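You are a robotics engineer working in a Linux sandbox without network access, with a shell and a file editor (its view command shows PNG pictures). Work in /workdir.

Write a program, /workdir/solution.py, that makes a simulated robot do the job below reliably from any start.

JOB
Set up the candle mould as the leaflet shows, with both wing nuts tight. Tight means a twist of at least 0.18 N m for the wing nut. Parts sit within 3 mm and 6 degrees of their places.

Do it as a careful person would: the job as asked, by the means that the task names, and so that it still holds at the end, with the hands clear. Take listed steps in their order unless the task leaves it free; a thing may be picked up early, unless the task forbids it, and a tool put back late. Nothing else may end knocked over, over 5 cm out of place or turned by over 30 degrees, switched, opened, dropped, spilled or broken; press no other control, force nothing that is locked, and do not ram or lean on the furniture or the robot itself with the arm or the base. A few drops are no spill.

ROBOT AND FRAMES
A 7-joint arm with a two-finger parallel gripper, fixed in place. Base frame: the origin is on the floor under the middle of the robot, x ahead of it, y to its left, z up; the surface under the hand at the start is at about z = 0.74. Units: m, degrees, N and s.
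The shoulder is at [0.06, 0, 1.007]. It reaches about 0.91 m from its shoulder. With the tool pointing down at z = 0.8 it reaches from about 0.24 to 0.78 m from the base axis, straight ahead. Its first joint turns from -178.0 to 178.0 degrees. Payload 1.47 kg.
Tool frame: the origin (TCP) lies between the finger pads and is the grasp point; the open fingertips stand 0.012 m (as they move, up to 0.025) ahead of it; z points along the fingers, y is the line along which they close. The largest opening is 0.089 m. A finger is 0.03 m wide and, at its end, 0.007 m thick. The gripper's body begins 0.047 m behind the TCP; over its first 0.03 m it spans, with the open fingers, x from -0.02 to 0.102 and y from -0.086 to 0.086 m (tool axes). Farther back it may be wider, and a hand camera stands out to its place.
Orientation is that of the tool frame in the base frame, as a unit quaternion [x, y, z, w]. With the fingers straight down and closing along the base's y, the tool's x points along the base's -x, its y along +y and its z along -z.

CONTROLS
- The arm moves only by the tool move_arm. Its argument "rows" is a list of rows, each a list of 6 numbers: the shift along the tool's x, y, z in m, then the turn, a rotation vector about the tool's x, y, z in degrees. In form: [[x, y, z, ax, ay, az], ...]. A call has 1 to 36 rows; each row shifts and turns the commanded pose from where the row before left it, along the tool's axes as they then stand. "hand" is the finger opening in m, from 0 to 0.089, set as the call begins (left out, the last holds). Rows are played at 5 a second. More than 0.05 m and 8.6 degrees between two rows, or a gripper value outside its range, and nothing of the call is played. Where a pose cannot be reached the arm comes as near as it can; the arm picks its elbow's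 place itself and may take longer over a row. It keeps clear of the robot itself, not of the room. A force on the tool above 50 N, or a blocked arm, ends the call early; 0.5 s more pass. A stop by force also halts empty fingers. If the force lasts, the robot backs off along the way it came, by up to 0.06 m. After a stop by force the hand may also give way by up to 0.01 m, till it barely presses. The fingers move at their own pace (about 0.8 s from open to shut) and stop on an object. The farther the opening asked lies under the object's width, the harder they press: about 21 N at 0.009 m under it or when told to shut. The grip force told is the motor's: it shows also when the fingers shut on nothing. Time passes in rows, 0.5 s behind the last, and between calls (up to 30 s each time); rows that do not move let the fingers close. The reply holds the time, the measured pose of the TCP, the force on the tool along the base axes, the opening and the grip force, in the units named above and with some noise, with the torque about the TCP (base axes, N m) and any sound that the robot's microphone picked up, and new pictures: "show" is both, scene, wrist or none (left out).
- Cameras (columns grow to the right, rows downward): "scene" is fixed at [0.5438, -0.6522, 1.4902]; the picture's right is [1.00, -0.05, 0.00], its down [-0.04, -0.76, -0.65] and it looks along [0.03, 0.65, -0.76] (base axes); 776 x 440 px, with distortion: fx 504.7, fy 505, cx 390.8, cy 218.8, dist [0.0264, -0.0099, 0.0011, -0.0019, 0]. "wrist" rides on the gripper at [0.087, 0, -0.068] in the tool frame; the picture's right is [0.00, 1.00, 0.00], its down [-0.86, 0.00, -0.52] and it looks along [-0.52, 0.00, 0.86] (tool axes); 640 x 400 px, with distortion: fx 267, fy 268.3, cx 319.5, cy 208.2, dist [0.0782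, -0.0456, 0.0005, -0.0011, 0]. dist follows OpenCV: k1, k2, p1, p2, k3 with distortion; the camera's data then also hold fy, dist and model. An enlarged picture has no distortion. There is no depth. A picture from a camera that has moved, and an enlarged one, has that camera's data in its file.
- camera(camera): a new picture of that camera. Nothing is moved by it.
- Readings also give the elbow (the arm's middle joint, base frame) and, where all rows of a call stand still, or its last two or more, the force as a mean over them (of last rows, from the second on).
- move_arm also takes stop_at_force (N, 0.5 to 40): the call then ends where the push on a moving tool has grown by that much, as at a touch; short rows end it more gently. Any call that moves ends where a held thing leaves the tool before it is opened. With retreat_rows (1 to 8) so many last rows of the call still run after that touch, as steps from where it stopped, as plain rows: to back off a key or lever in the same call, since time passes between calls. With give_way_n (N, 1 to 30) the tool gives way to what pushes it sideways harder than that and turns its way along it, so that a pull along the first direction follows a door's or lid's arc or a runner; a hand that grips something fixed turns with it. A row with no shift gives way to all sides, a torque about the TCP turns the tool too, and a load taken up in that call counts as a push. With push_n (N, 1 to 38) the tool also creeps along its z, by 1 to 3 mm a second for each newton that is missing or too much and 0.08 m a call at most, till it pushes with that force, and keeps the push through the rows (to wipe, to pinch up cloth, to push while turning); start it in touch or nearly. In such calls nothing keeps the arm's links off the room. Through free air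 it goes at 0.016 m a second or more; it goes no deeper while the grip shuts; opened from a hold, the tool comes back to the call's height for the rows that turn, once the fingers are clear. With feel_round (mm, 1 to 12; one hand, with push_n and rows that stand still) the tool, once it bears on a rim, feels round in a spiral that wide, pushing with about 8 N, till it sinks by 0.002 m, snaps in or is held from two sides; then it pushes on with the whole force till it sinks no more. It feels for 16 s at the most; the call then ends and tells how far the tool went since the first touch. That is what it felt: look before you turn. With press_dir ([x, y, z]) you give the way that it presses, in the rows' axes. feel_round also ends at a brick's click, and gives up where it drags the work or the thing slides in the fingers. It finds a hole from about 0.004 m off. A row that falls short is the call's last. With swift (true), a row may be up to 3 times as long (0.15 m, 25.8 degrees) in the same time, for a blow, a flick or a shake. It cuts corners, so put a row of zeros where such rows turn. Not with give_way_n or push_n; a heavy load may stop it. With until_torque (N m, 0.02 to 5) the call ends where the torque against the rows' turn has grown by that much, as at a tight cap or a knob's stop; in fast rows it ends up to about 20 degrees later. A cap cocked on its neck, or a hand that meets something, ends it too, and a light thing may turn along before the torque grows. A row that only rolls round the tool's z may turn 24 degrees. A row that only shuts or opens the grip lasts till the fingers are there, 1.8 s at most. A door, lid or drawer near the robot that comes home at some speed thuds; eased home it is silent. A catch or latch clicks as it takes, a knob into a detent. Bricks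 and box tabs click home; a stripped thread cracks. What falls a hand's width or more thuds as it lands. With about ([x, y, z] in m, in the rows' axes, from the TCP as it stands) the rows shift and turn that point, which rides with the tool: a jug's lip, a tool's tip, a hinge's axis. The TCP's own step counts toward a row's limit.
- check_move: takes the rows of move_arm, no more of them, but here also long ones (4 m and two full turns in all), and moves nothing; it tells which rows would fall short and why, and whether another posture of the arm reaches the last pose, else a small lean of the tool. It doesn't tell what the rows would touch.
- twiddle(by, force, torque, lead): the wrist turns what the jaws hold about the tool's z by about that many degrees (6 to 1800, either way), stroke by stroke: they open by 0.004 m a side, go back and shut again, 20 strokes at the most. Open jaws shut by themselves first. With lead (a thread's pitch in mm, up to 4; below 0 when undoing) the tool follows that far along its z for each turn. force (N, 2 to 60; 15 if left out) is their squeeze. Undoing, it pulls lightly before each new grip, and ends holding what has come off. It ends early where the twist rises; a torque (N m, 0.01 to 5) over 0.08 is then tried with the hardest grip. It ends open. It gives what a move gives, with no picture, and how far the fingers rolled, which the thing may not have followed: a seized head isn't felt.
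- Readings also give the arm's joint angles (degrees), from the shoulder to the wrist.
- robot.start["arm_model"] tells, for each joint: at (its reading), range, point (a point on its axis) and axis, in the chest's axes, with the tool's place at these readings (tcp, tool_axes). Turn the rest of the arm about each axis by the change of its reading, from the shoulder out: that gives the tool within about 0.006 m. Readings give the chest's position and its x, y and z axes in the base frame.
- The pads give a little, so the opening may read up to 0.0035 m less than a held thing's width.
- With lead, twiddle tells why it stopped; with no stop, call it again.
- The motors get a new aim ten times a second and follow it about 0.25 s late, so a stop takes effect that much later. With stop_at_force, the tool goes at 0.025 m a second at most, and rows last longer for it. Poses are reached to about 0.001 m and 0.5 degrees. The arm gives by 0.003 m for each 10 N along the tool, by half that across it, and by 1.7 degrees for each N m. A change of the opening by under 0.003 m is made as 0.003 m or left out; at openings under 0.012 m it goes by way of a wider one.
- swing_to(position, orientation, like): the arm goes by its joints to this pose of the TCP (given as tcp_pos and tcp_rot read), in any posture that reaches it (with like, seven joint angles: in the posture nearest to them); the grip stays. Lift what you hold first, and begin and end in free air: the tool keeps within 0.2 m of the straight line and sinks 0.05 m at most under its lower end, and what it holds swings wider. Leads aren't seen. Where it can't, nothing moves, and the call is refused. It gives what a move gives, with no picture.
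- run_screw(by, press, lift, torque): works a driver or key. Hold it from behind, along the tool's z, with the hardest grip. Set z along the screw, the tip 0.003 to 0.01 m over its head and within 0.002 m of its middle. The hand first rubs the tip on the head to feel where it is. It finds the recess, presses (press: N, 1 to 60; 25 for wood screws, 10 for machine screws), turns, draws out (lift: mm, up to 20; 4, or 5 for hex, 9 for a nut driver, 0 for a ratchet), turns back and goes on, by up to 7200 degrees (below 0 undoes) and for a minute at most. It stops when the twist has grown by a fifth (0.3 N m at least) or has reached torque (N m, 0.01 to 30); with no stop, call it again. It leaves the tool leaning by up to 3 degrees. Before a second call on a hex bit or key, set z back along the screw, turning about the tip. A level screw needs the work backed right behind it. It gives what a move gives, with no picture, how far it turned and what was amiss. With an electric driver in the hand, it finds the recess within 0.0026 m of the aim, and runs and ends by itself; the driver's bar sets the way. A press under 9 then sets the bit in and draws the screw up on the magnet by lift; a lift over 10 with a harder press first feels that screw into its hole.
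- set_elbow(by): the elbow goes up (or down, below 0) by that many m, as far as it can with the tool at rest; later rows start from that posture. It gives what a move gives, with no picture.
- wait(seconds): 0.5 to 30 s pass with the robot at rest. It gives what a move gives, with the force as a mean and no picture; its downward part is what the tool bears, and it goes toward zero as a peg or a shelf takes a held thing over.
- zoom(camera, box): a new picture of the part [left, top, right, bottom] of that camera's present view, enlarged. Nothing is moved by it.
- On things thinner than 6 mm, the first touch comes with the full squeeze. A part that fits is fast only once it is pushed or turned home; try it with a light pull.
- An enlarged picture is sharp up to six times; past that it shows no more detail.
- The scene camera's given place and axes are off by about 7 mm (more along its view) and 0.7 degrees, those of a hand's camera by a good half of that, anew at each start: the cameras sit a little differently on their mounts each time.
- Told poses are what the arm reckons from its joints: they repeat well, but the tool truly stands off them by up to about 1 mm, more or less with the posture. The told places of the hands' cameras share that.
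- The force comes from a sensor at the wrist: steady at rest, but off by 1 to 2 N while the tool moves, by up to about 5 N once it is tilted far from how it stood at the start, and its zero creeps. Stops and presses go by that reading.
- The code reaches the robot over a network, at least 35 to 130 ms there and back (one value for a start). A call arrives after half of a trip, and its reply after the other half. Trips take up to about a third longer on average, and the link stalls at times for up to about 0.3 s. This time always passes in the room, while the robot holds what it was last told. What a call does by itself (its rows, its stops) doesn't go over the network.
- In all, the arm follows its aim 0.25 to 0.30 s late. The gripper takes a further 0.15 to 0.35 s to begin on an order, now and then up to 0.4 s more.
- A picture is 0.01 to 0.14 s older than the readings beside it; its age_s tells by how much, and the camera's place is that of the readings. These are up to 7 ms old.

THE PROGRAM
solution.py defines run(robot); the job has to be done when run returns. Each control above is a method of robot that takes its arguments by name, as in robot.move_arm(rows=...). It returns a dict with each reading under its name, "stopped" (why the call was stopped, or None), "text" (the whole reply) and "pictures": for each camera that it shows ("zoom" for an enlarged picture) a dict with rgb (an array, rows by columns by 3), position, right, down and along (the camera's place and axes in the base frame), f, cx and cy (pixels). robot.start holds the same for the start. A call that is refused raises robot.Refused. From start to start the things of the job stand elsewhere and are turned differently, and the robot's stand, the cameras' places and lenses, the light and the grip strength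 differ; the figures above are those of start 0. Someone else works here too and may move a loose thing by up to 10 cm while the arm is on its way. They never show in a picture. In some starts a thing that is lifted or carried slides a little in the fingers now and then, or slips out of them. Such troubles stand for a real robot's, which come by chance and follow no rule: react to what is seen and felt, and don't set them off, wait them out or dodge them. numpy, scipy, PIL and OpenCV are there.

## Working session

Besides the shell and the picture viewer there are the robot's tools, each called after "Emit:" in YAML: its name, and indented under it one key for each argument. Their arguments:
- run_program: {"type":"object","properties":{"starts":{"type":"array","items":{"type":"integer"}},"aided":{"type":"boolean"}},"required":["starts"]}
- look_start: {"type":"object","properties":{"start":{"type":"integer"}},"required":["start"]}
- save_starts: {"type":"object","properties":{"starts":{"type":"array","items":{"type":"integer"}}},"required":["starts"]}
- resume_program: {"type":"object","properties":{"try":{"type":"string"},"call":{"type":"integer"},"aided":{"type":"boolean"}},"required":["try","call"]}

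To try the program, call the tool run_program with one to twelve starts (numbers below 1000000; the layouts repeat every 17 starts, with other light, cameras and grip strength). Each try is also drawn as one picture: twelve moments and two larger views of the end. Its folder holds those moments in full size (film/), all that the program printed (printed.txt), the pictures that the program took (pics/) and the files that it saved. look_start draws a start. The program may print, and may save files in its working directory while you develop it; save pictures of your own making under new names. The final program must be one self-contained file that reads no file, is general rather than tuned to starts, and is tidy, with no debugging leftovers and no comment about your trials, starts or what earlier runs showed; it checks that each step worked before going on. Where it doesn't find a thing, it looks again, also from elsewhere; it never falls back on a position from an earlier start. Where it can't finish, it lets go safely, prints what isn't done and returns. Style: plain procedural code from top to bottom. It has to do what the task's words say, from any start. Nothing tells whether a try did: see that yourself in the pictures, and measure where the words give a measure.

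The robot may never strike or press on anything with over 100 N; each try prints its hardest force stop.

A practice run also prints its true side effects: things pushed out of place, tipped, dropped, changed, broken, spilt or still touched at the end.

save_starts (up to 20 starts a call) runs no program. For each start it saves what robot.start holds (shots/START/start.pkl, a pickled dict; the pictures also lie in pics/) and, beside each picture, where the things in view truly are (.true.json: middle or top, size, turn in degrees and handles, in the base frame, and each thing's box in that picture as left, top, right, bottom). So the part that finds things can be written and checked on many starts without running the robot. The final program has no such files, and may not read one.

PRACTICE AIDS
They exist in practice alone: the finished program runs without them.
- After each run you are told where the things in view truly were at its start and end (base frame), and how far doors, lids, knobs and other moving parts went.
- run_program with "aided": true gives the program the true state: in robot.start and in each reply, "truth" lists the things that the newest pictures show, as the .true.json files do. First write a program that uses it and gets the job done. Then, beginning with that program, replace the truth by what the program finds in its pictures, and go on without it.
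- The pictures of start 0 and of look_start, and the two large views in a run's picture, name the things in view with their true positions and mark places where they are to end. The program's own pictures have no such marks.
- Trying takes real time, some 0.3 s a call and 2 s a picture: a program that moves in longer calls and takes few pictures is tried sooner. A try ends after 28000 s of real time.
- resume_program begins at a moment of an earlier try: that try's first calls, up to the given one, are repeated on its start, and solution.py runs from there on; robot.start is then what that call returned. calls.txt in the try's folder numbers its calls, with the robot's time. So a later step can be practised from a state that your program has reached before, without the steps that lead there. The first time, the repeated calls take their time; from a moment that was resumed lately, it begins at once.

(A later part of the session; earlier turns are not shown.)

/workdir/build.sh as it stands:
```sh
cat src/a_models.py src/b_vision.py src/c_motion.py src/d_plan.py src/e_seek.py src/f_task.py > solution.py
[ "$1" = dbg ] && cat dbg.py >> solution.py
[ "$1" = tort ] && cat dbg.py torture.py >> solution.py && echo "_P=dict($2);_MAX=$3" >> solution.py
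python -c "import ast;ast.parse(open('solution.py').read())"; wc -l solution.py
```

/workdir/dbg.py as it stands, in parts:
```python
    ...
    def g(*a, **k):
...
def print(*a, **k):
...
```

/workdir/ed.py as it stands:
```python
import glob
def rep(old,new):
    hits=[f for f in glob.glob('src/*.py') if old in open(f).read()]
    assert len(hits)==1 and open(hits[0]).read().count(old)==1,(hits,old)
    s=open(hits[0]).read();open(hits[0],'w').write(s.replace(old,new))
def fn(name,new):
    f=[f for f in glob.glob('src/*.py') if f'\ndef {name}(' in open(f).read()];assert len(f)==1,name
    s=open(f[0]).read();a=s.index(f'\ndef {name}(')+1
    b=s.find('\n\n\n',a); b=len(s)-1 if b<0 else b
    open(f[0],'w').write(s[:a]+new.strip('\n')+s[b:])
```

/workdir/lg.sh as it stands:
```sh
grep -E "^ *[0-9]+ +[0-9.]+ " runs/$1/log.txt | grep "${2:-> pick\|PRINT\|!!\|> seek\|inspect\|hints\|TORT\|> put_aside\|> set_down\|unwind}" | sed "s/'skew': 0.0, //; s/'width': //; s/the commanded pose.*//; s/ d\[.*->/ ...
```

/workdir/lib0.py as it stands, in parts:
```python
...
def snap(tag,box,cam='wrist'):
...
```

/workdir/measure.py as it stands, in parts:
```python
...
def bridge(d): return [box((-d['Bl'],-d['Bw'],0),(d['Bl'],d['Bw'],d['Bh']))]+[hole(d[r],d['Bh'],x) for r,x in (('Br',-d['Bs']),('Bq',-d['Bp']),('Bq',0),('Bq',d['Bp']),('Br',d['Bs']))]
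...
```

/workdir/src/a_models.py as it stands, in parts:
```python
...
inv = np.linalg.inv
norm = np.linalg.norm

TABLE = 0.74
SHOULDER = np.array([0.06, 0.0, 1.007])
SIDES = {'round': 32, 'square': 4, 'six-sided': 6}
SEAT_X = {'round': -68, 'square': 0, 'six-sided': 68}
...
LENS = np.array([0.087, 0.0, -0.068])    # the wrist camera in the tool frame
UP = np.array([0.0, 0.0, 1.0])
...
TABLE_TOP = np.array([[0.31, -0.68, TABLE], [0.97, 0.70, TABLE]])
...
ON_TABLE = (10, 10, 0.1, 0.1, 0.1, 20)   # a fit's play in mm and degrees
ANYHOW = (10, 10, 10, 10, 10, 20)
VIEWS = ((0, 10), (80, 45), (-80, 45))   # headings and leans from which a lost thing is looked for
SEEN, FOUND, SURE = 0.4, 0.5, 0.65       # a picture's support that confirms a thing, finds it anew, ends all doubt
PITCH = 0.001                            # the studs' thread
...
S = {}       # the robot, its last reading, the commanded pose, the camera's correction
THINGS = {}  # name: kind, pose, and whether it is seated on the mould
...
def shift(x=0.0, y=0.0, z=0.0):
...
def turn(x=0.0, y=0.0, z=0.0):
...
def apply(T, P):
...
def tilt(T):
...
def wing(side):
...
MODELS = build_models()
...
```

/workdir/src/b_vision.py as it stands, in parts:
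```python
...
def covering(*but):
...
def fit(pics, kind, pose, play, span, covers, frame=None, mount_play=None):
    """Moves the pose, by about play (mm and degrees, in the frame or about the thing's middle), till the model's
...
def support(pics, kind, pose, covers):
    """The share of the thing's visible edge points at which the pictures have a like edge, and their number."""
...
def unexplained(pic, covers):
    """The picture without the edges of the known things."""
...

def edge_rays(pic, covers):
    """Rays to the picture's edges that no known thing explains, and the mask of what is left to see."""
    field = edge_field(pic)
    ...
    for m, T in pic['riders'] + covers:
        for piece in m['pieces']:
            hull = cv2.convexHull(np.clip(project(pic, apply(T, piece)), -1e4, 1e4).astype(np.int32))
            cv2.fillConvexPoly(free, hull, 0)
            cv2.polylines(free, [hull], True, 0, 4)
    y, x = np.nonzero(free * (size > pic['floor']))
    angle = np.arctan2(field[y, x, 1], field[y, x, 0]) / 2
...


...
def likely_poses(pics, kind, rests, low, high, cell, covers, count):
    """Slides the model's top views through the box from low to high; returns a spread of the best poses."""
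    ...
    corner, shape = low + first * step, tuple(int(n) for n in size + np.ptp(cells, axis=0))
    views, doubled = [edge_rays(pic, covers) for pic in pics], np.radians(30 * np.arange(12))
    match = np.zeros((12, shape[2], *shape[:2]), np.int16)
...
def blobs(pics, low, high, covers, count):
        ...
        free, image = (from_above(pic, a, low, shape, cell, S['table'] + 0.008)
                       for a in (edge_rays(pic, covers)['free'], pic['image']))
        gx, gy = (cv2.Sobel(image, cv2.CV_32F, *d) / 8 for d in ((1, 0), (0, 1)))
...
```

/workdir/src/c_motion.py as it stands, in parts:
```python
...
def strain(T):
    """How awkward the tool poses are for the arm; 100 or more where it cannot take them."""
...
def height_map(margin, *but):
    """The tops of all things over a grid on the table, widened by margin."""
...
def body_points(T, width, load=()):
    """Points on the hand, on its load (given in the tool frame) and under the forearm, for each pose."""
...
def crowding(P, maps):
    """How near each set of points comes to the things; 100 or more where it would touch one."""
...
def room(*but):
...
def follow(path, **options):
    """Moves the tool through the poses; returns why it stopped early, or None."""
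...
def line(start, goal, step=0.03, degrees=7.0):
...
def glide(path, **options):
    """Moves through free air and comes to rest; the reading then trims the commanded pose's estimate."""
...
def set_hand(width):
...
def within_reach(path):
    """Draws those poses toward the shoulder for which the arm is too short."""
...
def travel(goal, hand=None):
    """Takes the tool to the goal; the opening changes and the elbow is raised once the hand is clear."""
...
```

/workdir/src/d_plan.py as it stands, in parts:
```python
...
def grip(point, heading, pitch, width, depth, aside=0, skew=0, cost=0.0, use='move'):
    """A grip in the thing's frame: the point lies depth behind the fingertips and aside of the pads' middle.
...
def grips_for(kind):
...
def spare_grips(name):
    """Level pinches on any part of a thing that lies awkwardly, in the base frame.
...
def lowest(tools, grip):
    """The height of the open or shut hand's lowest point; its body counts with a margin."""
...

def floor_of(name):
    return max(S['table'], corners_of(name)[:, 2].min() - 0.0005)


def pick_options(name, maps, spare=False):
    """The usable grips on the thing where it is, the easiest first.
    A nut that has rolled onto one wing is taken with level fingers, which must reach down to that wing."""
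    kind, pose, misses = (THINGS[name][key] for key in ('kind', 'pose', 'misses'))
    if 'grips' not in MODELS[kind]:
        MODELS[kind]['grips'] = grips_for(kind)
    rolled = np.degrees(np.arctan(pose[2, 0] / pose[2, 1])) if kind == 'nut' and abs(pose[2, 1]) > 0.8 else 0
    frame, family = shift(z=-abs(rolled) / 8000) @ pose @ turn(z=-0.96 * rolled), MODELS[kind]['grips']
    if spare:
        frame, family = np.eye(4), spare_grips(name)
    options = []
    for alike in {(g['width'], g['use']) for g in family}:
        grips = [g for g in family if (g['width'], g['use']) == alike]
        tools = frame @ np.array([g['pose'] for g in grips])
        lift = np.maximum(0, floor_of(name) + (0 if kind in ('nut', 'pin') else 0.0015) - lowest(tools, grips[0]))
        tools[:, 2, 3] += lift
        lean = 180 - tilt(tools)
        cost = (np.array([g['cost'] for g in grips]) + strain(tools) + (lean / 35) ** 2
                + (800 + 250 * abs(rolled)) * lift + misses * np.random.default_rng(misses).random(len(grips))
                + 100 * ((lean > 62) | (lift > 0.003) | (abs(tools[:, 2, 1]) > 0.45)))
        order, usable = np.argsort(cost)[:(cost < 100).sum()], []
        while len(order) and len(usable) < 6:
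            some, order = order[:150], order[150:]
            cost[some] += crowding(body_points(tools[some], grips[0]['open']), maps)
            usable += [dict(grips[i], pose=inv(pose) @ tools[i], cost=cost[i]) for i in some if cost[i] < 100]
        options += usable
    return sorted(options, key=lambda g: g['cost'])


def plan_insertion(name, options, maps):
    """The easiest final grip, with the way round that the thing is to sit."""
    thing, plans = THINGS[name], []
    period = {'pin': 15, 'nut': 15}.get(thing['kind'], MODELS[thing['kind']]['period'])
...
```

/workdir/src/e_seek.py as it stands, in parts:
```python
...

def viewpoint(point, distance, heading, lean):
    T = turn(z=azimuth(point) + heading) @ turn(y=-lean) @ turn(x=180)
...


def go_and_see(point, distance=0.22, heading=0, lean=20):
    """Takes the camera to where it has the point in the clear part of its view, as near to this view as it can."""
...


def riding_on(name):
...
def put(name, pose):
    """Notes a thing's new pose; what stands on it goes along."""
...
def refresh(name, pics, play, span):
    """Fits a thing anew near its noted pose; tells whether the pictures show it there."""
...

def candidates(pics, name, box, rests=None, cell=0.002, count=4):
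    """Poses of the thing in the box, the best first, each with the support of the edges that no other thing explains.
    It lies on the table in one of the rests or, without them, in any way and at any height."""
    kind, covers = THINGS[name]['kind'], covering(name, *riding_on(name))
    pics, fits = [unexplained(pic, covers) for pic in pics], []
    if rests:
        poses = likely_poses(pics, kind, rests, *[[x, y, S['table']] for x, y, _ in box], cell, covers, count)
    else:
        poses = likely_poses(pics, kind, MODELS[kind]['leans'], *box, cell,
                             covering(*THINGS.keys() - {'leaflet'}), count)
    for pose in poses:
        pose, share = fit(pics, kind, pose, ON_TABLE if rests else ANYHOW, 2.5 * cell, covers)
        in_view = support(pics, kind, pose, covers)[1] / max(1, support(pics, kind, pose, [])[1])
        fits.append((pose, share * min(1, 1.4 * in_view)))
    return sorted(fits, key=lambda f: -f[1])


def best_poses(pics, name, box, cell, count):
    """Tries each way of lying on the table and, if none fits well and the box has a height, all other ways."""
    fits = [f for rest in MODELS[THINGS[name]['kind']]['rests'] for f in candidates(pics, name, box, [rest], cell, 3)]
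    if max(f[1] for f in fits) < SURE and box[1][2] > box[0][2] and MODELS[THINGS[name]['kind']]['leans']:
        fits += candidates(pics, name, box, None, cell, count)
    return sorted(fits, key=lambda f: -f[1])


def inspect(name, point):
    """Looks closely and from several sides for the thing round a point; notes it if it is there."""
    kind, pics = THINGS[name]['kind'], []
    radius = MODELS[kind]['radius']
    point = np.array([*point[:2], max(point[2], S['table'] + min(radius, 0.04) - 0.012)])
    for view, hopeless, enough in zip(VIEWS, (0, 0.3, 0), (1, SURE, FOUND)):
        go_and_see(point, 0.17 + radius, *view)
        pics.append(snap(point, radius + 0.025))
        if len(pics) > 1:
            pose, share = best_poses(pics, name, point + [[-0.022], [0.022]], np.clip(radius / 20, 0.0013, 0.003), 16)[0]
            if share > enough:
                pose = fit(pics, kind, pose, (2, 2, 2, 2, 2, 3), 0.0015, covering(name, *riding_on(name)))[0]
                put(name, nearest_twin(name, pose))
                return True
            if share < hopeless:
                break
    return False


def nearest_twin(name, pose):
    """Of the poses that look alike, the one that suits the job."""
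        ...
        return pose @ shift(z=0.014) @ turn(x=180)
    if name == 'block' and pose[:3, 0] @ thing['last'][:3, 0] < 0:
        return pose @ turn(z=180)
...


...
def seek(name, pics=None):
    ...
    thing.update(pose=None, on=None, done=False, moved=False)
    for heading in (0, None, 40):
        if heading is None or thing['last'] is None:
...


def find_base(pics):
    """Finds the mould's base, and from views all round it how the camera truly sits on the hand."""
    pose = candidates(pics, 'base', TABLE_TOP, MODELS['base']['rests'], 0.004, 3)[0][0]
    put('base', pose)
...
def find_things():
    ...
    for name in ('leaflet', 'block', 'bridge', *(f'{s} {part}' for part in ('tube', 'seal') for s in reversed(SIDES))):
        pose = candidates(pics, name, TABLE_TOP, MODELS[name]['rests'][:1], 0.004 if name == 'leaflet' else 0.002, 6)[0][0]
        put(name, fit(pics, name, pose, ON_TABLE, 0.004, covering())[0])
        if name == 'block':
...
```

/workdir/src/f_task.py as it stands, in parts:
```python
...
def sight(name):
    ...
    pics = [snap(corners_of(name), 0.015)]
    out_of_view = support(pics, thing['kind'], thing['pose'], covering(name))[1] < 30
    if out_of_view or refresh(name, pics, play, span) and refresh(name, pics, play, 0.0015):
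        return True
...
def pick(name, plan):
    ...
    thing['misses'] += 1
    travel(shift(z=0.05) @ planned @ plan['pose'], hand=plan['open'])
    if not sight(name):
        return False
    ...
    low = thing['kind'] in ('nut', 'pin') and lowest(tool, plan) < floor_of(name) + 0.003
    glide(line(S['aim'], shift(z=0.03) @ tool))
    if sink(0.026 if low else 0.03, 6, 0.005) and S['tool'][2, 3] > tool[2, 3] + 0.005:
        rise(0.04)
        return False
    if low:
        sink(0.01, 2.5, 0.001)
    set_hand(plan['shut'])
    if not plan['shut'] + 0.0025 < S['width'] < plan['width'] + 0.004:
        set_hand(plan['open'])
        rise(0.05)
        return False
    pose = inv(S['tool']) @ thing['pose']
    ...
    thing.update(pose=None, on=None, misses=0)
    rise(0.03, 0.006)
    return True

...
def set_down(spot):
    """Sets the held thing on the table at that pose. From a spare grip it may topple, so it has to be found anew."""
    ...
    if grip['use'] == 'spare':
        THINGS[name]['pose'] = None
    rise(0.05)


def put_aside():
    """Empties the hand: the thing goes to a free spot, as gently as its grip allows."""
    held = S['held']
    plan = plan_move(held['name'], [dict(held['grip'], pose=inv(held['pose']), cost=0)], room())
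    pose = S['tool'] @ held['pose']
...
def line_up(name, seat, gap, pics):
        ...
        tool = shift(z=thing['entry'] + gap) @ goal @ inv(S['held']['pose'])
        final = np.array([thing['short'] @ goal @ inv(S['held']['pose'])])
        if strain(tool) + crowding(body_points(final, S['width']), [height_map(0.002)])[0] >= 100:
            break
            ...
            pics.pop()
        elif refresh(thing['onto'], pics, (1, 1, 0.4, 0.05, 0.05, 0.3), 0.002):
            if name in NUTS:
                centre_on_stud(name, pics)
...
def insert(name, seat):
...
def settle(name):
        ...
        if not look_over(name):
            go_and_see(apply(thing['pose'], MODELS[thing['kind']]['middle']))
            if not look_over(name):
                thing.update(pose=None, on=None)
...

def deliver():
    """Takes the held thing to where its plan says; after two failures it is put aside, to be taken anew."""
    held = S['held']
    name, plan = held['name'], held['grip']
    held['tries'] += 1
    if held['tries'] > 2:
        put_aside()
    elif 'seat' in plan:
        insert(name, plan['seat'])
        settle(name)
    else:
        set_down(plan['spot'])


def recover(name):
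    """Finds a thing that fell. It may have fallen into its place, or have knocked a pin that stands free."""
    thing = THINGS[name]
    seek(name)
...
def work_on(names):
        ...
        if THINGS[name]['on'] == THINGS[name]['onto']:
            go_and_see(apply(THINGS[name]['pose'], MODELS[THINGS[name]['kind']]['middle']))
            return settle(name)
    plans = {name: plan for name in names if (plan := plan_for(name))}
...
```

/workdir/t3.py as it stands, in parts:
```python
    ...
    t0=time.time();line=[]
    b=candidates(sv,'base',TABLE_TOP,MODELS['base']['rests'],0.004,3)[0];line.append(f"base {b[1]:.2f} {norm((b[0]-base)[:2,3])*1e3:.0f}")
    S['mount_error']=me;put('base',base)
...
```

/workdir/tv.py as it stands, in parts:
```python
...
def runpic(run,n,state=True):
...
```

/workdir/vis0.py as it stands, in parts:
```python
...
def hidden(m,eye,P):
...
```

```bash
cd /workdir && sh lg.sh 027_start139 | tail -48 | head -30 | cut -c1-190;  grep -E "^ *(47[5-9]|48[0-3]) " runs/027_start139/log.txt | cut -c1-230; grep -E "^ *(42[0-6]) " runs/027_start138/log.txt | cut -c1-230
```

```text
 812 1754.0      < hints [pic221 pic222 pic223] bridge arr = [[465.8 219.2 748.9] [491.8 236.3 745.9] [575.  299.1 738.9] [361.  135.1 738.9]] 
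 816 1764.1      < inspect bridge [465.8 219.2 748.9] = True pic225 share 0.85 -> T[461.4 224.8 750.1] tilt89.7 yaw-143.2 TRUE [466. 220. 750.]
 816 1764.1  > pick bridge {0.015, 'cost': 3.419, 'total': 5.655}spare
 823 1778.1  > set_down T[455.7 233.6 747. ] tilt39.7 yaw-143.2
 824 1778.1    !! None ['out of reach, approached as far as the arm can: row 1']
 828 1787.9  > unwind
 830 1794.1    > seek bridge
 836 1809.1      < hints [pic227 pic228 pic229] bridge arr = [[464.2 221.1 748.9] [573.1 299.4 738.9] [359.1 137.4 738.9] [323.1 287.4 738.9]] 
 840 1819.3      < inspect bridge [464.2 221.1 748.9] = True pic231 share 0.86 -> T[468.  215.6 748.4] tilt88.5 yaw-143.2 TRUE [464. 222. 750.]
 840 1819.3  > pick bridge {0.015, 'cost': 3.638, 'total': 5.909}spare
 846 1832.1  > set_down T[461.2 226.3 762.1] tilt138.5 yaw-143.2
 850 1841.2    > seek bridge
 858 1858.2      < hints [pic233 pic234 pic235] bridge arr = [[465.1 222.5 749. ] [573.  302.4 738.9] [359.  140.4 738.9] [563.   90.4 738.9]] 
 862 1868.4      < inspect bridge [465.1 222.5 749. ] = True pic237 share 0.85 -> T[460.5 228.1 749.3] tilt89.3 yaw-143.3 TRUE [465. 223. 750.]
 862 1868.4  > pick bridge {0.015, 'cost': 3.383, 'total': 5.616}spare
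 869 1882.5  > set_down T[455.7 233.6 747. ] tilt39.3 yaw-143.3
 874 1892.4  > unwind
 876 1898.5    > seek bridge
 882 1913.4      < hints [pic239 pic240 pic241] bridge arr = [[464.2 221.3 749. ] [573.2 299.7 738.9] [361.2 137.7 738.9] [563.2  89.7 738.9]] 
 886 1923.5      < inspect bridge [464.2 221.3 749. ] = True pic243 share 0.86 -> T[467.7 215.7 748.2] tilt88.6 yaw36.6 TRUE [464. 222. 750.]
 886 1923.5  > pick bridge {0.015, 'cost': 3.321, 'total': 5.584}spare
 892 1936.4  > set_down T[461.1 226.3 757.5] tilt138.6 yaw36.6
 896 1946.8    > seek bridge
 904 1963.9      < hints [pic245 pic246 pic247] bridge arr = [[464.7 223.8 749. ] [360.4 140.3 738.9] [574.4 302.3 738.9] [562.4  90.3 738.9]] 
 908 1973.9      < inspect bridge [464.7 223.8 749. ] = True pic249 share 0.86 -> T[460.3 229.5 749.3] tilt89.2 yaw-143.5 TRUE [465. 225. 750.]
 908 1973.9  > pick bridge {0.015, 'cost': 3.379, 'total': 5.611}spare
 915 1987.9  > set_down T[455.7 233.6 747. ] tilt39.2 yaw-143.5
 916 1987.9    !! None ['out of reach, approached as far as the arm can: row 1']
 920 1997.5  > unwind
 922 2003.7    > seek bridge
 475  984.2      < travel T[506.8  98.1 920.8] tilt135.0 yaw110.0 = None z921.3 err[ 0.5 -0.1  0.4] F[-0.2, 0.4, -0.4] w0.0217 g0.1 J[109, -40, -104, 114, 4, 66, -106]
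 477  984.2      elbow {'by': 0.06627608369240921} [144.8, -16.7, -148.3, 113.1, 33.0, 75.5, -128.3] [0.1799, -0.051, 1.275]
 478  986.1      !! None ['out of reach, approached as far as the arm can: row 31 (row 31: joint 1 at its end (1 is at the shoulder); short by 0.005 m and 2.0 degrees)']
 478  992.9      > unwind
 480  998.7  PRINT trying again: the arm was stopped on its way: out of reach, approached as far as the arm can
 480  998.7  > recover bridge
 480  998.7    > seek bridge
 481 1001.2      < travel T[439.3 219.2 972.3] tilt170.0 yaw30.0 = None z973.4 err[0.2 1.1 1. ] F[0.2, 0.4, -0.3] w0.0217 g0.0 J[15, -13, 14, 132, 4, 50, -3]
 483 1005.8      < travel T[506.8  98.1 920.8] tilt135.0 yaw110.0 = None z922.0 err[0.5 0.1 1. ] F[0.1, 0.6, -0.7] w0.0217 g0.1 J[0, 14, -7, 112, 41, 81, -134]
 420 1052.9    < set_hand 0.0280 = None z766.1 err[ 0.2 -1.1  1.3] F[0.6, -1.0, 2.7] w0.0393 g27.9 J[119, -18, -153, 135, 3, 23, 111]
 421 1055.0  < pick = True 
 421 1055.0  > insert first nut T[-119.    0.  131.] tilt0.0 yaw90.0
 422 1055.0    !! None ['out of reach, approached as far as the arm can: row 20 (row 20: joint 1 at its end (1 is at the shoulder); short by 0.004 m and 1.0 degrees)']
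 422 1060.0    > unwind
 423 1060.0      !! None ['out of reach, approached as far as the arm can: row 4 (row 4: joint 1 at its end (1 is at the shoulder); short by 0.009 m and 0.0 degrees)']
 424 1065.9  PRINT trying again: the arm was stopped on its way: out of reach, approached as far as the arm can
 424 1065.9  > insert first nut T[-119.    0.  131.] tilt0.0 yaw90.0
 425 1071.8    < travel T[598.5 186.2 917.2] tilt99.5 yaw-70.9 = None z916.6 err[-0.4  0.2 -0.5] F[-2.2, -1.6, 0.1] w0.0393 g28.0 J[39, 48, 5, 79, -69, 106, 134]
 426 1071.8    < measure_load pic130 = True pic130 share 0.71 d[ 0.  -0.1 -0.2] r[ 0.  -0.   0.2] T[603.5 168.5 909.1] tilt0.6 yaw1.5 held [-4.3  0.2 19.6] vs plan [-1.1  0.2  0.8] [ 0.8 -0.8 -0.4]
 426 1071.8    refresh base pic130 share 0.77 d[ 0.6 -0.8 -0. ] r[-0.  -0.  -0.1] T[604.6  49.6 739.7] tilt0.1 yaw-90.0
 426 1071.8    < centre_on_stud first nut [pic130] = None pic130 share 0.59 d[-0.1  0.1  0. ] r[-0.  0.  0.] T[604.5 168.7 739.7] tilt0.1 yaw-90.0
```

```bash
cd /workdir && cat > e2.py <<'E'
from ed import *
rep("""VIEWS = ((0, 10), (80, 45), (-80, 45))   # headings and leans from which a lost thing is looked for
""","""VIEWS = ((0, 10), (80, 45), (-80, 45), (0, 50))   # headings and leans from which a lost thing is looked for
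""")
rep("""TABLE = 0.74
""","""TABLE = 0.74
PLATE = 0.015                            # the top of the mould's plate above the table
""")
rep('''def edge_rays(pic, covers):
    """Rays to the picture's edges that no known thing explains, and the mask of what is left to see."""''',
'''def edge_rays(pic, covers, level):
    """The mask of what the known things leave to be seen of a level, and the rays to the edges in it."""''')
rep("""        for piece in m['pieces']:
            hull = cv2.convexHull(np.clip(project(pic, apply(T, piece)), -1e4, 1e4).astype(np.int32))
            cv2.fillConvexPoly(free, hull, 0)
            cv2.polylines(free, [hull], True, 0, 4)
""","""        for P in (apply(T, piece) for piece in m['pieces']):
            if P[:, 2].max() > level + 0.003:
                hull = cv2.convexHull(np.clip(project(pic, P), -1e4, 1e4).astype(np.int32))
                cv2.fillConvexPoly(free, hull, 0)
                cv2.polylines(free, [hull], True, 0, 4)
""")
rep("views, doubled = [edge_rays(pic, covers) for pic in pics]","views, doubled = [edge_rays(pic, covers, low[2]) for pic in pics]")
rep("for a in (edge_rays(pic, covers)['free'], pic['image']))","for a in (edge_rays(pic, covers, S['table'])['free'], pic['image']))")
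fn('sink','''
def sink(depth, force, step=0.002, out=UP):
    """Lowers the tool, against the direction out, by depth at most, till it pushes with that force.
    Tells whether it met something."""
    start = S['aim']
    stop = follow(line(start, shift(*-depth * out) @ start, step), stop_at_force=force)
    gone = S['tool'][:3, 3] - start[:3, 3]
    if stop and norm(np.cross(gone, out)) < 0.003:
        S['aim'] = shift(*(gone @ out) * out) @ start
    return bool(stop)
''')
fn('rise','''
def rise(height, step=0.02, out=UP, **options):
    glide(within_reach(np.array(line(S['aim'], shift(*height * out) @ S['aim'], step))), **options)
''')
rep('''def floor_of(name):''','''def way_out(tool, grip):
    """The direction in which the hand leaves a grip: upward or, from a spare one, backward."""
    return -tool[:3, 2] if grip['use'] == 'spare' else UP


def floor_of(name):''')
fn('pick_options','''
def pick_options(name, maps, spare=False):
    """The usable grips on the thing where it is, the easiest first; none lifts it into the bridge.
    A nut that has rolled onto one wing is taken with level fingers, which must reach down to that wing."""
    kind, pose, misses = (THINGS[name][key] for key in ('kind', 'pose', 'misses'))
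    if 'grips' not in MODELS[kind]:
        MODELS[kind]['grips'] = grips_for(kind)
    rolled = np.degrees(np.arctan(pose[2, 0] / pose[2, 1])) if kind == 'nut' and abs(pose[2, 1]) > 0.8 else 0
    frame, family = shift(z=-abs(rolled) / 8000) @ pose @ turn(z=-0.96 * rolled), MODELS[kind]['grips']
    if spare:
        frame, family = np.eye(4), spare_grips(name)
    options, roof = [], height_map(0.004, name, *THINGS.keys() - {'bridge'})
    for alike in {(g['width'], g['use']) for g in family}:
        grips = [g for g in family if (g['width'], g['use']) == alike]
        tools = frame @ np.array([g['pose'] for g in grips])
        lift = np.maximum(0, floor_of(name) + (0 if kind in ('nut', 'pin') else 0.0015) - lowest(tools, grips[0]))
        tools[:, 2, 3] += lift
        lean = 180 - tilt(tools)
        cost = (np.array([g['cost'] for g in grips]) + strain(tools) + (lean / 35) ** 2
                + (800 + 250 * abs(rolled)) * lift + misses * np.random.default_rng(misses).random(len(grips))
                + 100 * ((lean > 62) | (lift > 0.003) | (abs(tools[:, 2, 1]) > 0.45)))
        order, usable = np.argsort(cost)[:(cost < 100).sum()], []
        while len(order) and len(usable) < 6:
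            some, order = order[:150], order[150:]
            away = np.array([shift(*0.05 * way_out(tool, grips[0])) for tool in tools[some]])
            cost[some] += (np.max([crowding(body_points(T, grips[0]['open']), maps)
                                   for T in (tools[some], away @ tools[some])], axis=0)
                           + crowding(apply(away @ pose, MODELS[kind]['coarse']), [roof]))
            usable += [dict(grips[i], pose=inv(pose) @ tools[i], cost=cost[i]) for i in some if cost[i] < 100]
        options += usable
    return sorted(options, key=lambda g: g['cost'])
''')
rep("""    travel(shift(z=0.05) @ planned @ plan['pose'], hand=plan['open'])
""","""    out = way_out(planned @ plan['pose'], plan)
    travel(shift(*0.05 * out) @ planned @ plan['pose'], hand=plan['open'])
""")
rep("""    glide(line(S['aim'], shift(z=0.03) @ tool))
    if sink(0.026 if low else 0.03, 6, 0.005) and S['tool'][2, 3] > tool[2, 3] + 0.005:
        rise(0.04)
        return False
    if low:
        sink(0.01, 2.5, 0.001)
""","""    glide(line(S['aim'], shift(*0.03 * out) @ tool))
    if sink(0.026 if low else 0.03, 6, 0.005, out) and S['tool'][2, 3] > tool[2, 3] + 0.005:
        rise(0.04, out=out)
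        return False
    if low:
        sink(0.01, 2.5, 0.001, out)
""")
rep("""        set_hand(plan['open'])
        rise(0.05)
""","""        set_hand(plan['open'])
        rise(0.05, out=out)
""")
rep("""    rise(0.03, 0.006)
    return True""","""    rise(0.05 if plan['use'] == 'spare' else 0.03, 0.006, out)
    return True""")
rep("""        THINGS[name]['pose'] = None
    rise(0.05)""","""        THINGS[name]['pose'] = None
    rise(0.05, out=way_out(S['aim'], grip))""")
rep("""    out_of_view = support(pics, thing['kind'], thing['pose'], covering(name))[1] < 30
    if out_of_view or refresh(""","""    if out_of_view(name, pics) or refresh(""")
rep('''def candidates(pics''','''def out_of_view(name, pics):
    """Whether the pictures show too little of the thing's place to tell if it is there."""
    return support(pics, THINGS[name]['kind'], THINGS[name]['pose'], covering(name))[1] < 30


def candidates(pics''')
rep("""        final = np.array([thing['short'] @ goal @ inv(S['held']['pose'])])
""","""        final = np.array([shift(z=thing['slack']) @ goal @ inv(S['held']['pose'])])
""")
rep("""        elif refresh(thing['onto'], pics, (1, 1, 0.4, 0.05, 0.05, 0.3), 0.002):
""","""        elif refresh(thing['onto'], pics, (1, 1, 0.4, 0.05, 0.05, 0.3), 0.002) or out_of_view(thing['onto'], pics):
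""")
fn('deliver','''
def deliver():
    """Takes the held thing to where its plan says. After a failure it is planned anew from how the thing lies
    in the hand; after two it is put aside, to be taken anew."""
    held = S['held']
    name, plan = held['name'], held['grip']
    held['tries'] += 1
    if held['tries'] == 2 and 'seat' in plan:
        plan = plan_insertion(name, [grip_as_it_is()], room())
    if held['tries'] > 2 or not plan:
        put_aside()
    elif 'seat' in plan:
        insert(name, plan['seat'])
        settle(name)
    else:
        set_down(plan['spot'])
''')
rep('''def put_aside():''','''def grip_as_it_is():
    return dict(S['held']['grip'], pose=inv(S['held']['pose']), cost=0)


def put_aside():''')
rep("[dict(held['grip'], pose=inv(held['pose']), cost=0)], room())","[grip_as_it_is()], room())")
fn('go_and_see','''
def go_and_see(point, distance=0.22, heading=0, lean=20, *but):
    """Takes the camera as near to this view of the point as it can get with the arm at ease and nothing in between."""
    choices = np.array(list(product((0, 0.05, 0.1), (0, -45, 45, -90, 90), (0, -15, 15, -30, 30))))
    tools = np.array([viewpoint(point, distance + more, heading + aside, lean + dip) for more, aside, dip in choices])
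    around = point + 0.012 * np.array([(1, 0, 0), (0, 1, 0), (-1, 0, 0), (0, -1, 0)])
    blocked = [np.mean(sum(hidden(m, apply(inv(T), eye), apply(inv(T), around)) for m, T in covering(*but)) > 0)
               for eye in apply(tools, LENS[None])[:, 0]]
    travel(tools[np.argmin(strain(tools) + crowding(body_points(tools, S['width']), room())
                           + abs(choices) @ [15, 0.015, 0.05] + 2.5 * np.array(blocked))])
''')
fn('candidates','''
def candidates(pics, name, box, rests=None, cell=0.002, count=4):
    """Poses of the thing in the box, the best first, each with the support of the edges that no other thing explains.
    It lies on the box's floor in one of the rests or, without them, in any way and at any height."""
    thing, riders = THINGS[name], riding_on(name)
    kind, covers = thing['kind'], covering(name, *riders)
    pics, fits = [unexplained(pic, covers) for pic in pics], []
    if rests:
        poses = likely_poses(pics, kind, rests, *box, cell, covers, count)
    else:
        poses = likely_poses(pics, kind, MODELS[kind]['leans'], *box, cell,
                             covering(*THINGS.keys() - {'leaflet'}), count)
    for pose in poses:
        pose = nearest_twin(name, pose)
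        along = covers + [(m, pose @ inv(thing['last']) @ T) for m, T in covering(*THINGS.keys() - riders)]
        pose, share = fit(pics, kind, pose, ON_TABLE if rests else ANYHOW, 2.5 * cell, along)
        in_view = support(pics, kind, pose, covers)[1] / max(1, support(pics, kind, pose, [])[1])
        fits.append((pose, share * min(1, 0.7 * max(2, len(pics)) * in_view)))
    return sorted(fits, key=lambda f: -f[1])
''')
fn('best_poses','''
def best_poses(pics, name, box, cell, count):
    """Tries each way of lying on the table and, while none fits well, on the mould's plate and in all other ways."""
    m, fits = MODELS[THINGS[name]['kind']], []
    for level in (S['table'], S['table'] + PLATE, None):
        if fits and (fits[0][1] > SURE or box is TABLE_TOP or not m['leans']):
            break
        if level:
            floor = [[x, y, level] for x, y, _ in box]
            fits += [f for rest in m['rests'] for f in candidates(pics, name, floor, [rest], cell, 3)]
        else:
            fits += candidates(pics, name, box, None, cell, count)
        fits.sort(key=lambda f: -f[1])
    return fits
''')
fn('inspect','''
def inspect(name, point):
    """Looks closely and from several sides for the thing round a point; notes it if it is there."""
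    kind, pics = THINGS[name]['kind'], []
    radius = MODELS[kind]['radius']
    point = np.array([*point[:2], max(point[2], S['table'] + min(radius, 0.04) - 0.012)])
    for view, hopeless, enough in zip(VIEWS, (0, 0.3, 0.35, 0), (1, SURE, FOUND + 0.05, FOUND)):
        go_and_see(point, 0.17 + radius, *view)
        pics.append(snap(point, radius + 0.025))
        if len(pics) > 1:
            cell = np.clip(radius / 20, 0.0013, 0.003)
            pose, share = best_poses(pics, name, point + [[-0.022], [0.022]], cell, 16)[0]
            if share > enough:
                put(name, pose)
                refresh(name, pics, (2, 2, 2, 2, 2, 3), 0.0015)
                return True
            if share < hopeless:
                break
    return False
''')
rep("""    if name == 'block' and pose[:3, 0] @ thing['last'][:3, 0] < 0:""","""    if name in ('block', 'base') and thing['last'] is not None and pose[:3, 0] @ thing['last'][:3, 0] < 0:""")
rep("""    pose = candidates(pics, 'base', TABLE_TOP, MODELS['base']['rests'], 0.004, 3)[0][0]""","""    pose = candidates(pics, 'base', TABLE_TOP, MODELS['base']['rests'], 0.004, 3)[0][0]""")
rep("""        pose = candidates(pics, name, TABLE_TOP, MODELS[name]['rests'][:1], 0.004 if name == 'leaflet' else 0.002, 6)[0][0]
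""","""        cell = 0.004 if name == 'leaflet' else 0.002
        pose = candidates(pics, name, TABLE_TOP * [1, 1, 0] + S['table'] * UP, MODELS[name]['rests'][:1], cell, 6)[0][0]
""")
rep("for heading in (0, None, 40):","for heading in (0, None, 40, -40):")
rep("def go_and_see(point, distance=0.22, heading=0, lean=20, *but):","def go_and_see(point, distance=0.22, heading=0, lean=20, name=None):")
rep("for m, T in covering(*but)) > 0)","for m, T in covering(name)) > 0)")
rep("            go_and_see(apply(thing['pose'], MODELS[thing['kind']]['middle']))\n","            go_and_see(middle_of(name), name=name)\n")
rep("            go_and_see(apply(THINGS[name]['pose'], MODELS[THINGS[name]['kind']]['middle']))\n","            go_and_see(middle_of(name), name=name)\n")
rep('''def viewpoint(''','''def middle_of(name):
    return apply(THINGS[name]['pose'], MODELS[THINGS[name]['kind']]['middle'])


def viewpoint(''')
E
python e2.py && sh build.sh && cat > t12.py <<'E'
from tv import *
name='first nut'
for ns in ((85,86,87),(112,113,114)):
    pics=[runpic('027_start141',n) for n in ns]
    point=np.array([*apply(THINGS[name]['last'],MODELS['nut']['middle'])[:2],S['table']+0.02])
    box=point+[[-0.14,-0.14,-0.016],[0.14,0.14,0.13]];t=time.process_time()
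    print([(fmt(p),round(s,2)) for p,s in best_poses(pics,name,box,0.002,12)[:4]],time.process_time()-t)
E
export OMP_NUM_THREADS=1 OPENBLAS_NUM_THREADS=1; python t12.py
```

```text
1603 solution.py
[('T[597.3  58.  755. ] tilt0.0 yaw23.5', np.float64(0.26)), ('T[659.1 -12.7 756.4] tilt19.0 yaw94.8', np.float64(0.22)), ('T[669.4 -33.1 730.8] tilt15.8 yaw106.2', np.float64(0.21)), ('T[661.3 -63.3 793. ] tilt18.3 yaw-76.5', np.float64(0.21))] 44.037166273000004
[('T[596.8  58.1 755. ] tilt0.0 yaw-174.9', np.float64(0.47)), ('T[596.6  58.2 755. ] tilt0.0 yaw5.1', np.float64(0.45)), ('T[592.1  61.6 774.6] tilt180.0 yaw-173.3', np.float64(0.27)), ('T[593.2  61.4 774.6] tilt180.0 yaw12.2', np.float64(0.26))] 44.694217452000004
```

```bash
cd /workdir && export OMP_NUM_THREADS=1 OPENBLAS_NUM_THREADS=1; cat t7.py | head -60; (python t7.py 102 103 104 105 106 107 108 109 110 > o1.txt 2>&1 &  python t7.py 111 112 113 114 115 116 117 118 > o2.txt 2>&1; wait); cat o1.txt o2.txt | cut -c1-220
```

```text
# dry run of planning and routes on a fake robot
exec(open('tv.py').read())
from PIL import Image, ImageDraw
class Fake:
    Refused=ZeroDivisionError
    def __init__(s): s.T=HOME.copy();s.w=0.08;s.rows=0;s.trace=[]
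    def rep(s): return dict(tcp_pos=s.T[:3,3].tolist(),tcp_rot=Rotation.from_matrix(s.T[:3,:3]).as_quat(),gripper_width=s.w,stopped=None,elbow=posture(s.T)['elbow'],torque=[0,0,0],**{'joint angles':[0]*7})
    def move_arm(s,rows,hand=None,**k):
        assert 1<=len(rows)<=36
        if hand is not None: s.w=hand if not(s.grab and hand<s.grab) else s.grab
        for r in rows:
            assert norm(r[:3])<=0.05 and (norm(r[3:])<=8.6 or norm(r[:5])<1e-3),r
            s.T=s.T@shift(*r[:3])@turn(*r[3:]);s.rows+=1
            s.trace.append((s.T,S['held'] and S['held']['name']))
        return s.rep()
def setup(s):
    TH=pickle.load(open(f'data/{s}.things','rb'));T=pickle.load(open(f'data/{s}.pkl','rb'))[-1]
    list_things();S.update(table=TABLE,held=None)
    for k,t in TH.items():
        if k in THINGS: t['pose'][2,3]=TABLE;put(k,t['pose'])
    for i,sh in enumerate(SIDES): put(f'{sh} pin',THINGS['block']['pose']@shift(0.05*(i-1),0,0.004));THINGS[f'{sh} pin']['on']='block'
    for k,t in zip(NUTS,[t for t in T if 'nut' in t['name']]): put(k,shift(*t['centre'][:2],TABLE)@turn(z=t['yaw'])@MODELS['nut']['rests'][0])
sight=lambda n:True;snap=lambda *a:None;measure_load=lambda p:True;refresh=lambda *a:True;centre_on_stud=lambda *a:None
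def sink(d,f,st=0):
    if f==6: follow(line(S['aim'],shift(z=-d)@S['aim']))
    elif S['held']: follow(line(S['aim'],shift(z=-d+(0.003 if f==4 else 0.032))@S['aim']))
    return False
_pick=pick
def pick(n,p):
    R.grab=p['width'];R.w=max(R.w,0)
    if p['total']>5.5 or 'seat' not in p: out.append(f"{n[:2]}{n[-2:]} {p['cost']:.1f}/{p['total']:.1f}"+('' if 'seat' in p else ' MOVE'))
    return _pick(n,p)
if __name__=='__main__':
  ims=[]
  for s in map(int,sys.argv[1:]):
    setup(s);t0=time.time();out=[];R=Fake();R.grab=0;S['robot']=R;keep(R.rep());S['aim']=S['tool']
    im=Image.fromarray(np.uint8(255-np.clip((height_map(0)-0.735)*1500+60,0,255)*(height_map(0)>0))).convert('RGB').resize((1000,720),0);d=ImageDraw.Draw(im)
    for _ in range(30):
        if not what_is_left()[0]: break
        try: next_move()
        except (RuntimeError,LookupError) as e: out.append(str(e));break
    st=[strain(T) for T,_ in R.trace];bad={n for (T,n),x in zip(R.trace,st) if x>=100 and posture(T)['stretch']<0.644}
    for (a,n),(b,m) in zip(R.trace,R.trace[1:]):
        if n and m: d.line([(T[1,3]*500+500,T[0,3]*500) for T in (a,b)],fill=(255,0,0) if a[2,3]>0.86 else (0,0,255) if a[2,3]>0.81 else (0,160,0))
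    ims.append(np.array(im)[130:500,150:850])
    print(s%17,round(time.time()-t0),R.rows,'strained:',bad,' | '.join(out),flush=True)
  while len(ims)%3: ims.append(ims[0]*0)
  Image.fromarray(np.vstack([np.hstack(ims[i:i+3]) for i in range(0,len(ims),3)])).save(f'routes{sys.argv[1]}.png')
Traceback (most recent call last):
  File "/workdir/t7.py", line 40, in <module>
    try: next_move()
         ~~~~~~~~~^^
  File "<string>", line 1565, in next_move
  File "<string>", line 1437, in work_on
  File "/workdir/t7.py", line 32, in pick
    return _pick(n,p)
  File "<string>", line 1193, in pick
TypeError: sink() takes from 2 to 3 positional arguments but 4 were given
Traceback (most recent call last):
  File "/workdir/t7.py", line 40, in <module>
    try: next_move()
         ~~~~~~~~~^^
  File "<string>", line 1565, in next_move
  File "<string>", line 1437, in work_on
  File "/workdir/t7.py", line 32, in pick
    return _pick(n,p)
  File "<string>", line 1193, in pick
TypeError: sink() takes from 2 to 3 positional arguments but 4 were given
```

```bash
cd /workdir && export OMP_NUM_THREADS=1 OPENBLAS_NUM_THREADS=1; sed -i 's/^def sink(d,f,st=0):/def sink(d,f,st=0,o=0):/' t7.py; (python t7.py 102 103 104 105 106 107 108 109 110 > o1.txt 2>&1 &  python t7.py 111 112 113 114 115 116 117 118 > o2.txt 2>&1; wait); cat o1.txt o2.txt | cut -c1-220
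```

```text
0 17 923 strained: set() robe 1.8/3.2 MOVE | brge 2.0/2.1 MOVE
1 15 907 strained: set() brge 1.0/1.0 MOVE | seut 4.3/4.5 MOVE
2 17 1049 strained: set() sibe 0.9/1.6 MOVE | robe 3.7/5.9 MOVE | seut 4.4/5.2 MOVE
3 14 950 strained: set() roal 2.9/4.2 MOVE | brge 6.5/6.9 MOVE
4 16 866 strained: set() sial 2.2/3.3 MOVE
5 14 896 strained: set() brge 2.3/2.6 MOVE | seut 5.7/7.1
6 12 805 strained: set() sial 6.1/7.1 MOVE
7 14 928 strained: set() roal 3.3/4.5 MOVE | robe 2.3/4.1 MOVE
8 15 886 strained: {'first nut'} brge 1.5/1.7 MOVE | seut 4.0/6.0 MOVE
9 16 967 strained: set() robe 1.8/3.7 MOVE | seut 4.4/4.8 MOVE
10 15 921 strained: {None} sibe 8.4/11.1 MOVE | seut 1.4/1.6 MOVE
11 15 841 strained: set() sibe 1.9/3.3 MOVE | seut 4.0/5.8
12 14 840 strained: set() brge 3.1/3.1 MOVE
13 13 830 strained: set() sqal 1.0/5.6 | sqbe 2.6/5.0 MOVE
14 17 812 strained: {'second nut'} brge 1.2/5.9
15 15 784 strained: set() 
16 16 887 strained: set() robe 1.0/2.0 MOVE | fiut 6.3/7.1 MOVE
```

```bash
cd /workdir && export OMP_NUM_THREADS=1 OPENBLAS_NUM_THREADS=1; (timeout 560 python cover.py 0 pin,tube,bridge > o1.txt 2>&1 & timeout 560 python cover.py 1 pin,tube,bridge > o2.txt 2>&1; wait); cat o1.txt o2.txt | cut -c1-250
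```

```text
786 L16 bridge c[-928.   50. 1703.] base[   -0. -1535.   961.] tilt52 low951 none None
[(('bridge', 'final'), 19), (('bridge', 'move'), 9), (('bridge', 'none'), 1), (('bridge', 'spare'), 14), (('pin', 'final'), 24), (('pin', 'move'), 13), (('pin', 'spare'), 6), (('tube', 'final'), 27), (('tube', 'in'), 10), (('tube', 'move'), 5)] 41
505 L10 bridge c[1411.  -24.  747.] base[ 74. 806.   8.] tilt180 low-0 none None
553 L11 bridge c[2608.    2. 1778.] base[   0. 2004. 1036.] tilt177 low1030 none None
[(('bridge', 'final'), 19), (('bridge', 'move'), 8), (('bridge', 'none'), 2), (('bridge', 'spare'), 13), (('pin', 'final'), 18), (('pin', 'in'), 2), (('pin', 'move'), 18), (('pin', 'spare'), 4), (('tube', 'final'), 24), (('tube', 'in'), 14), (('tube'
```

```bash
cd /workdir && grep -c "way_out\|out_of_view\|grip_as_it_is" src/*.py && cat o2.txt | tail -1 && cp -r src src_028
sh build.sh tort "seal=.1,pin=.35,tube=.35,bridge=.6,nut=.3" 4
```

```text
src/a_models.py:0
src/b_vision.py:0
src/c_motion.py:0
src/d_plan.py:2
src/e_seek.py:1
src/f_task.py:7
[(('bridge', 'final'), 19), (('bridge', 'move'), 8), (('bridge', 'none'), 2), (('bridge', 'spare'), 13), (('pin', 'final'), 18), (('pin', 'in'), 2), (('pin', 'move'), 18), (('pin', 'spare'), 4), (('tube', 'final'), 24), (('tube', 'in'), 14), (('tube', 'move'), 5)] 38
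1706 solution.py
```

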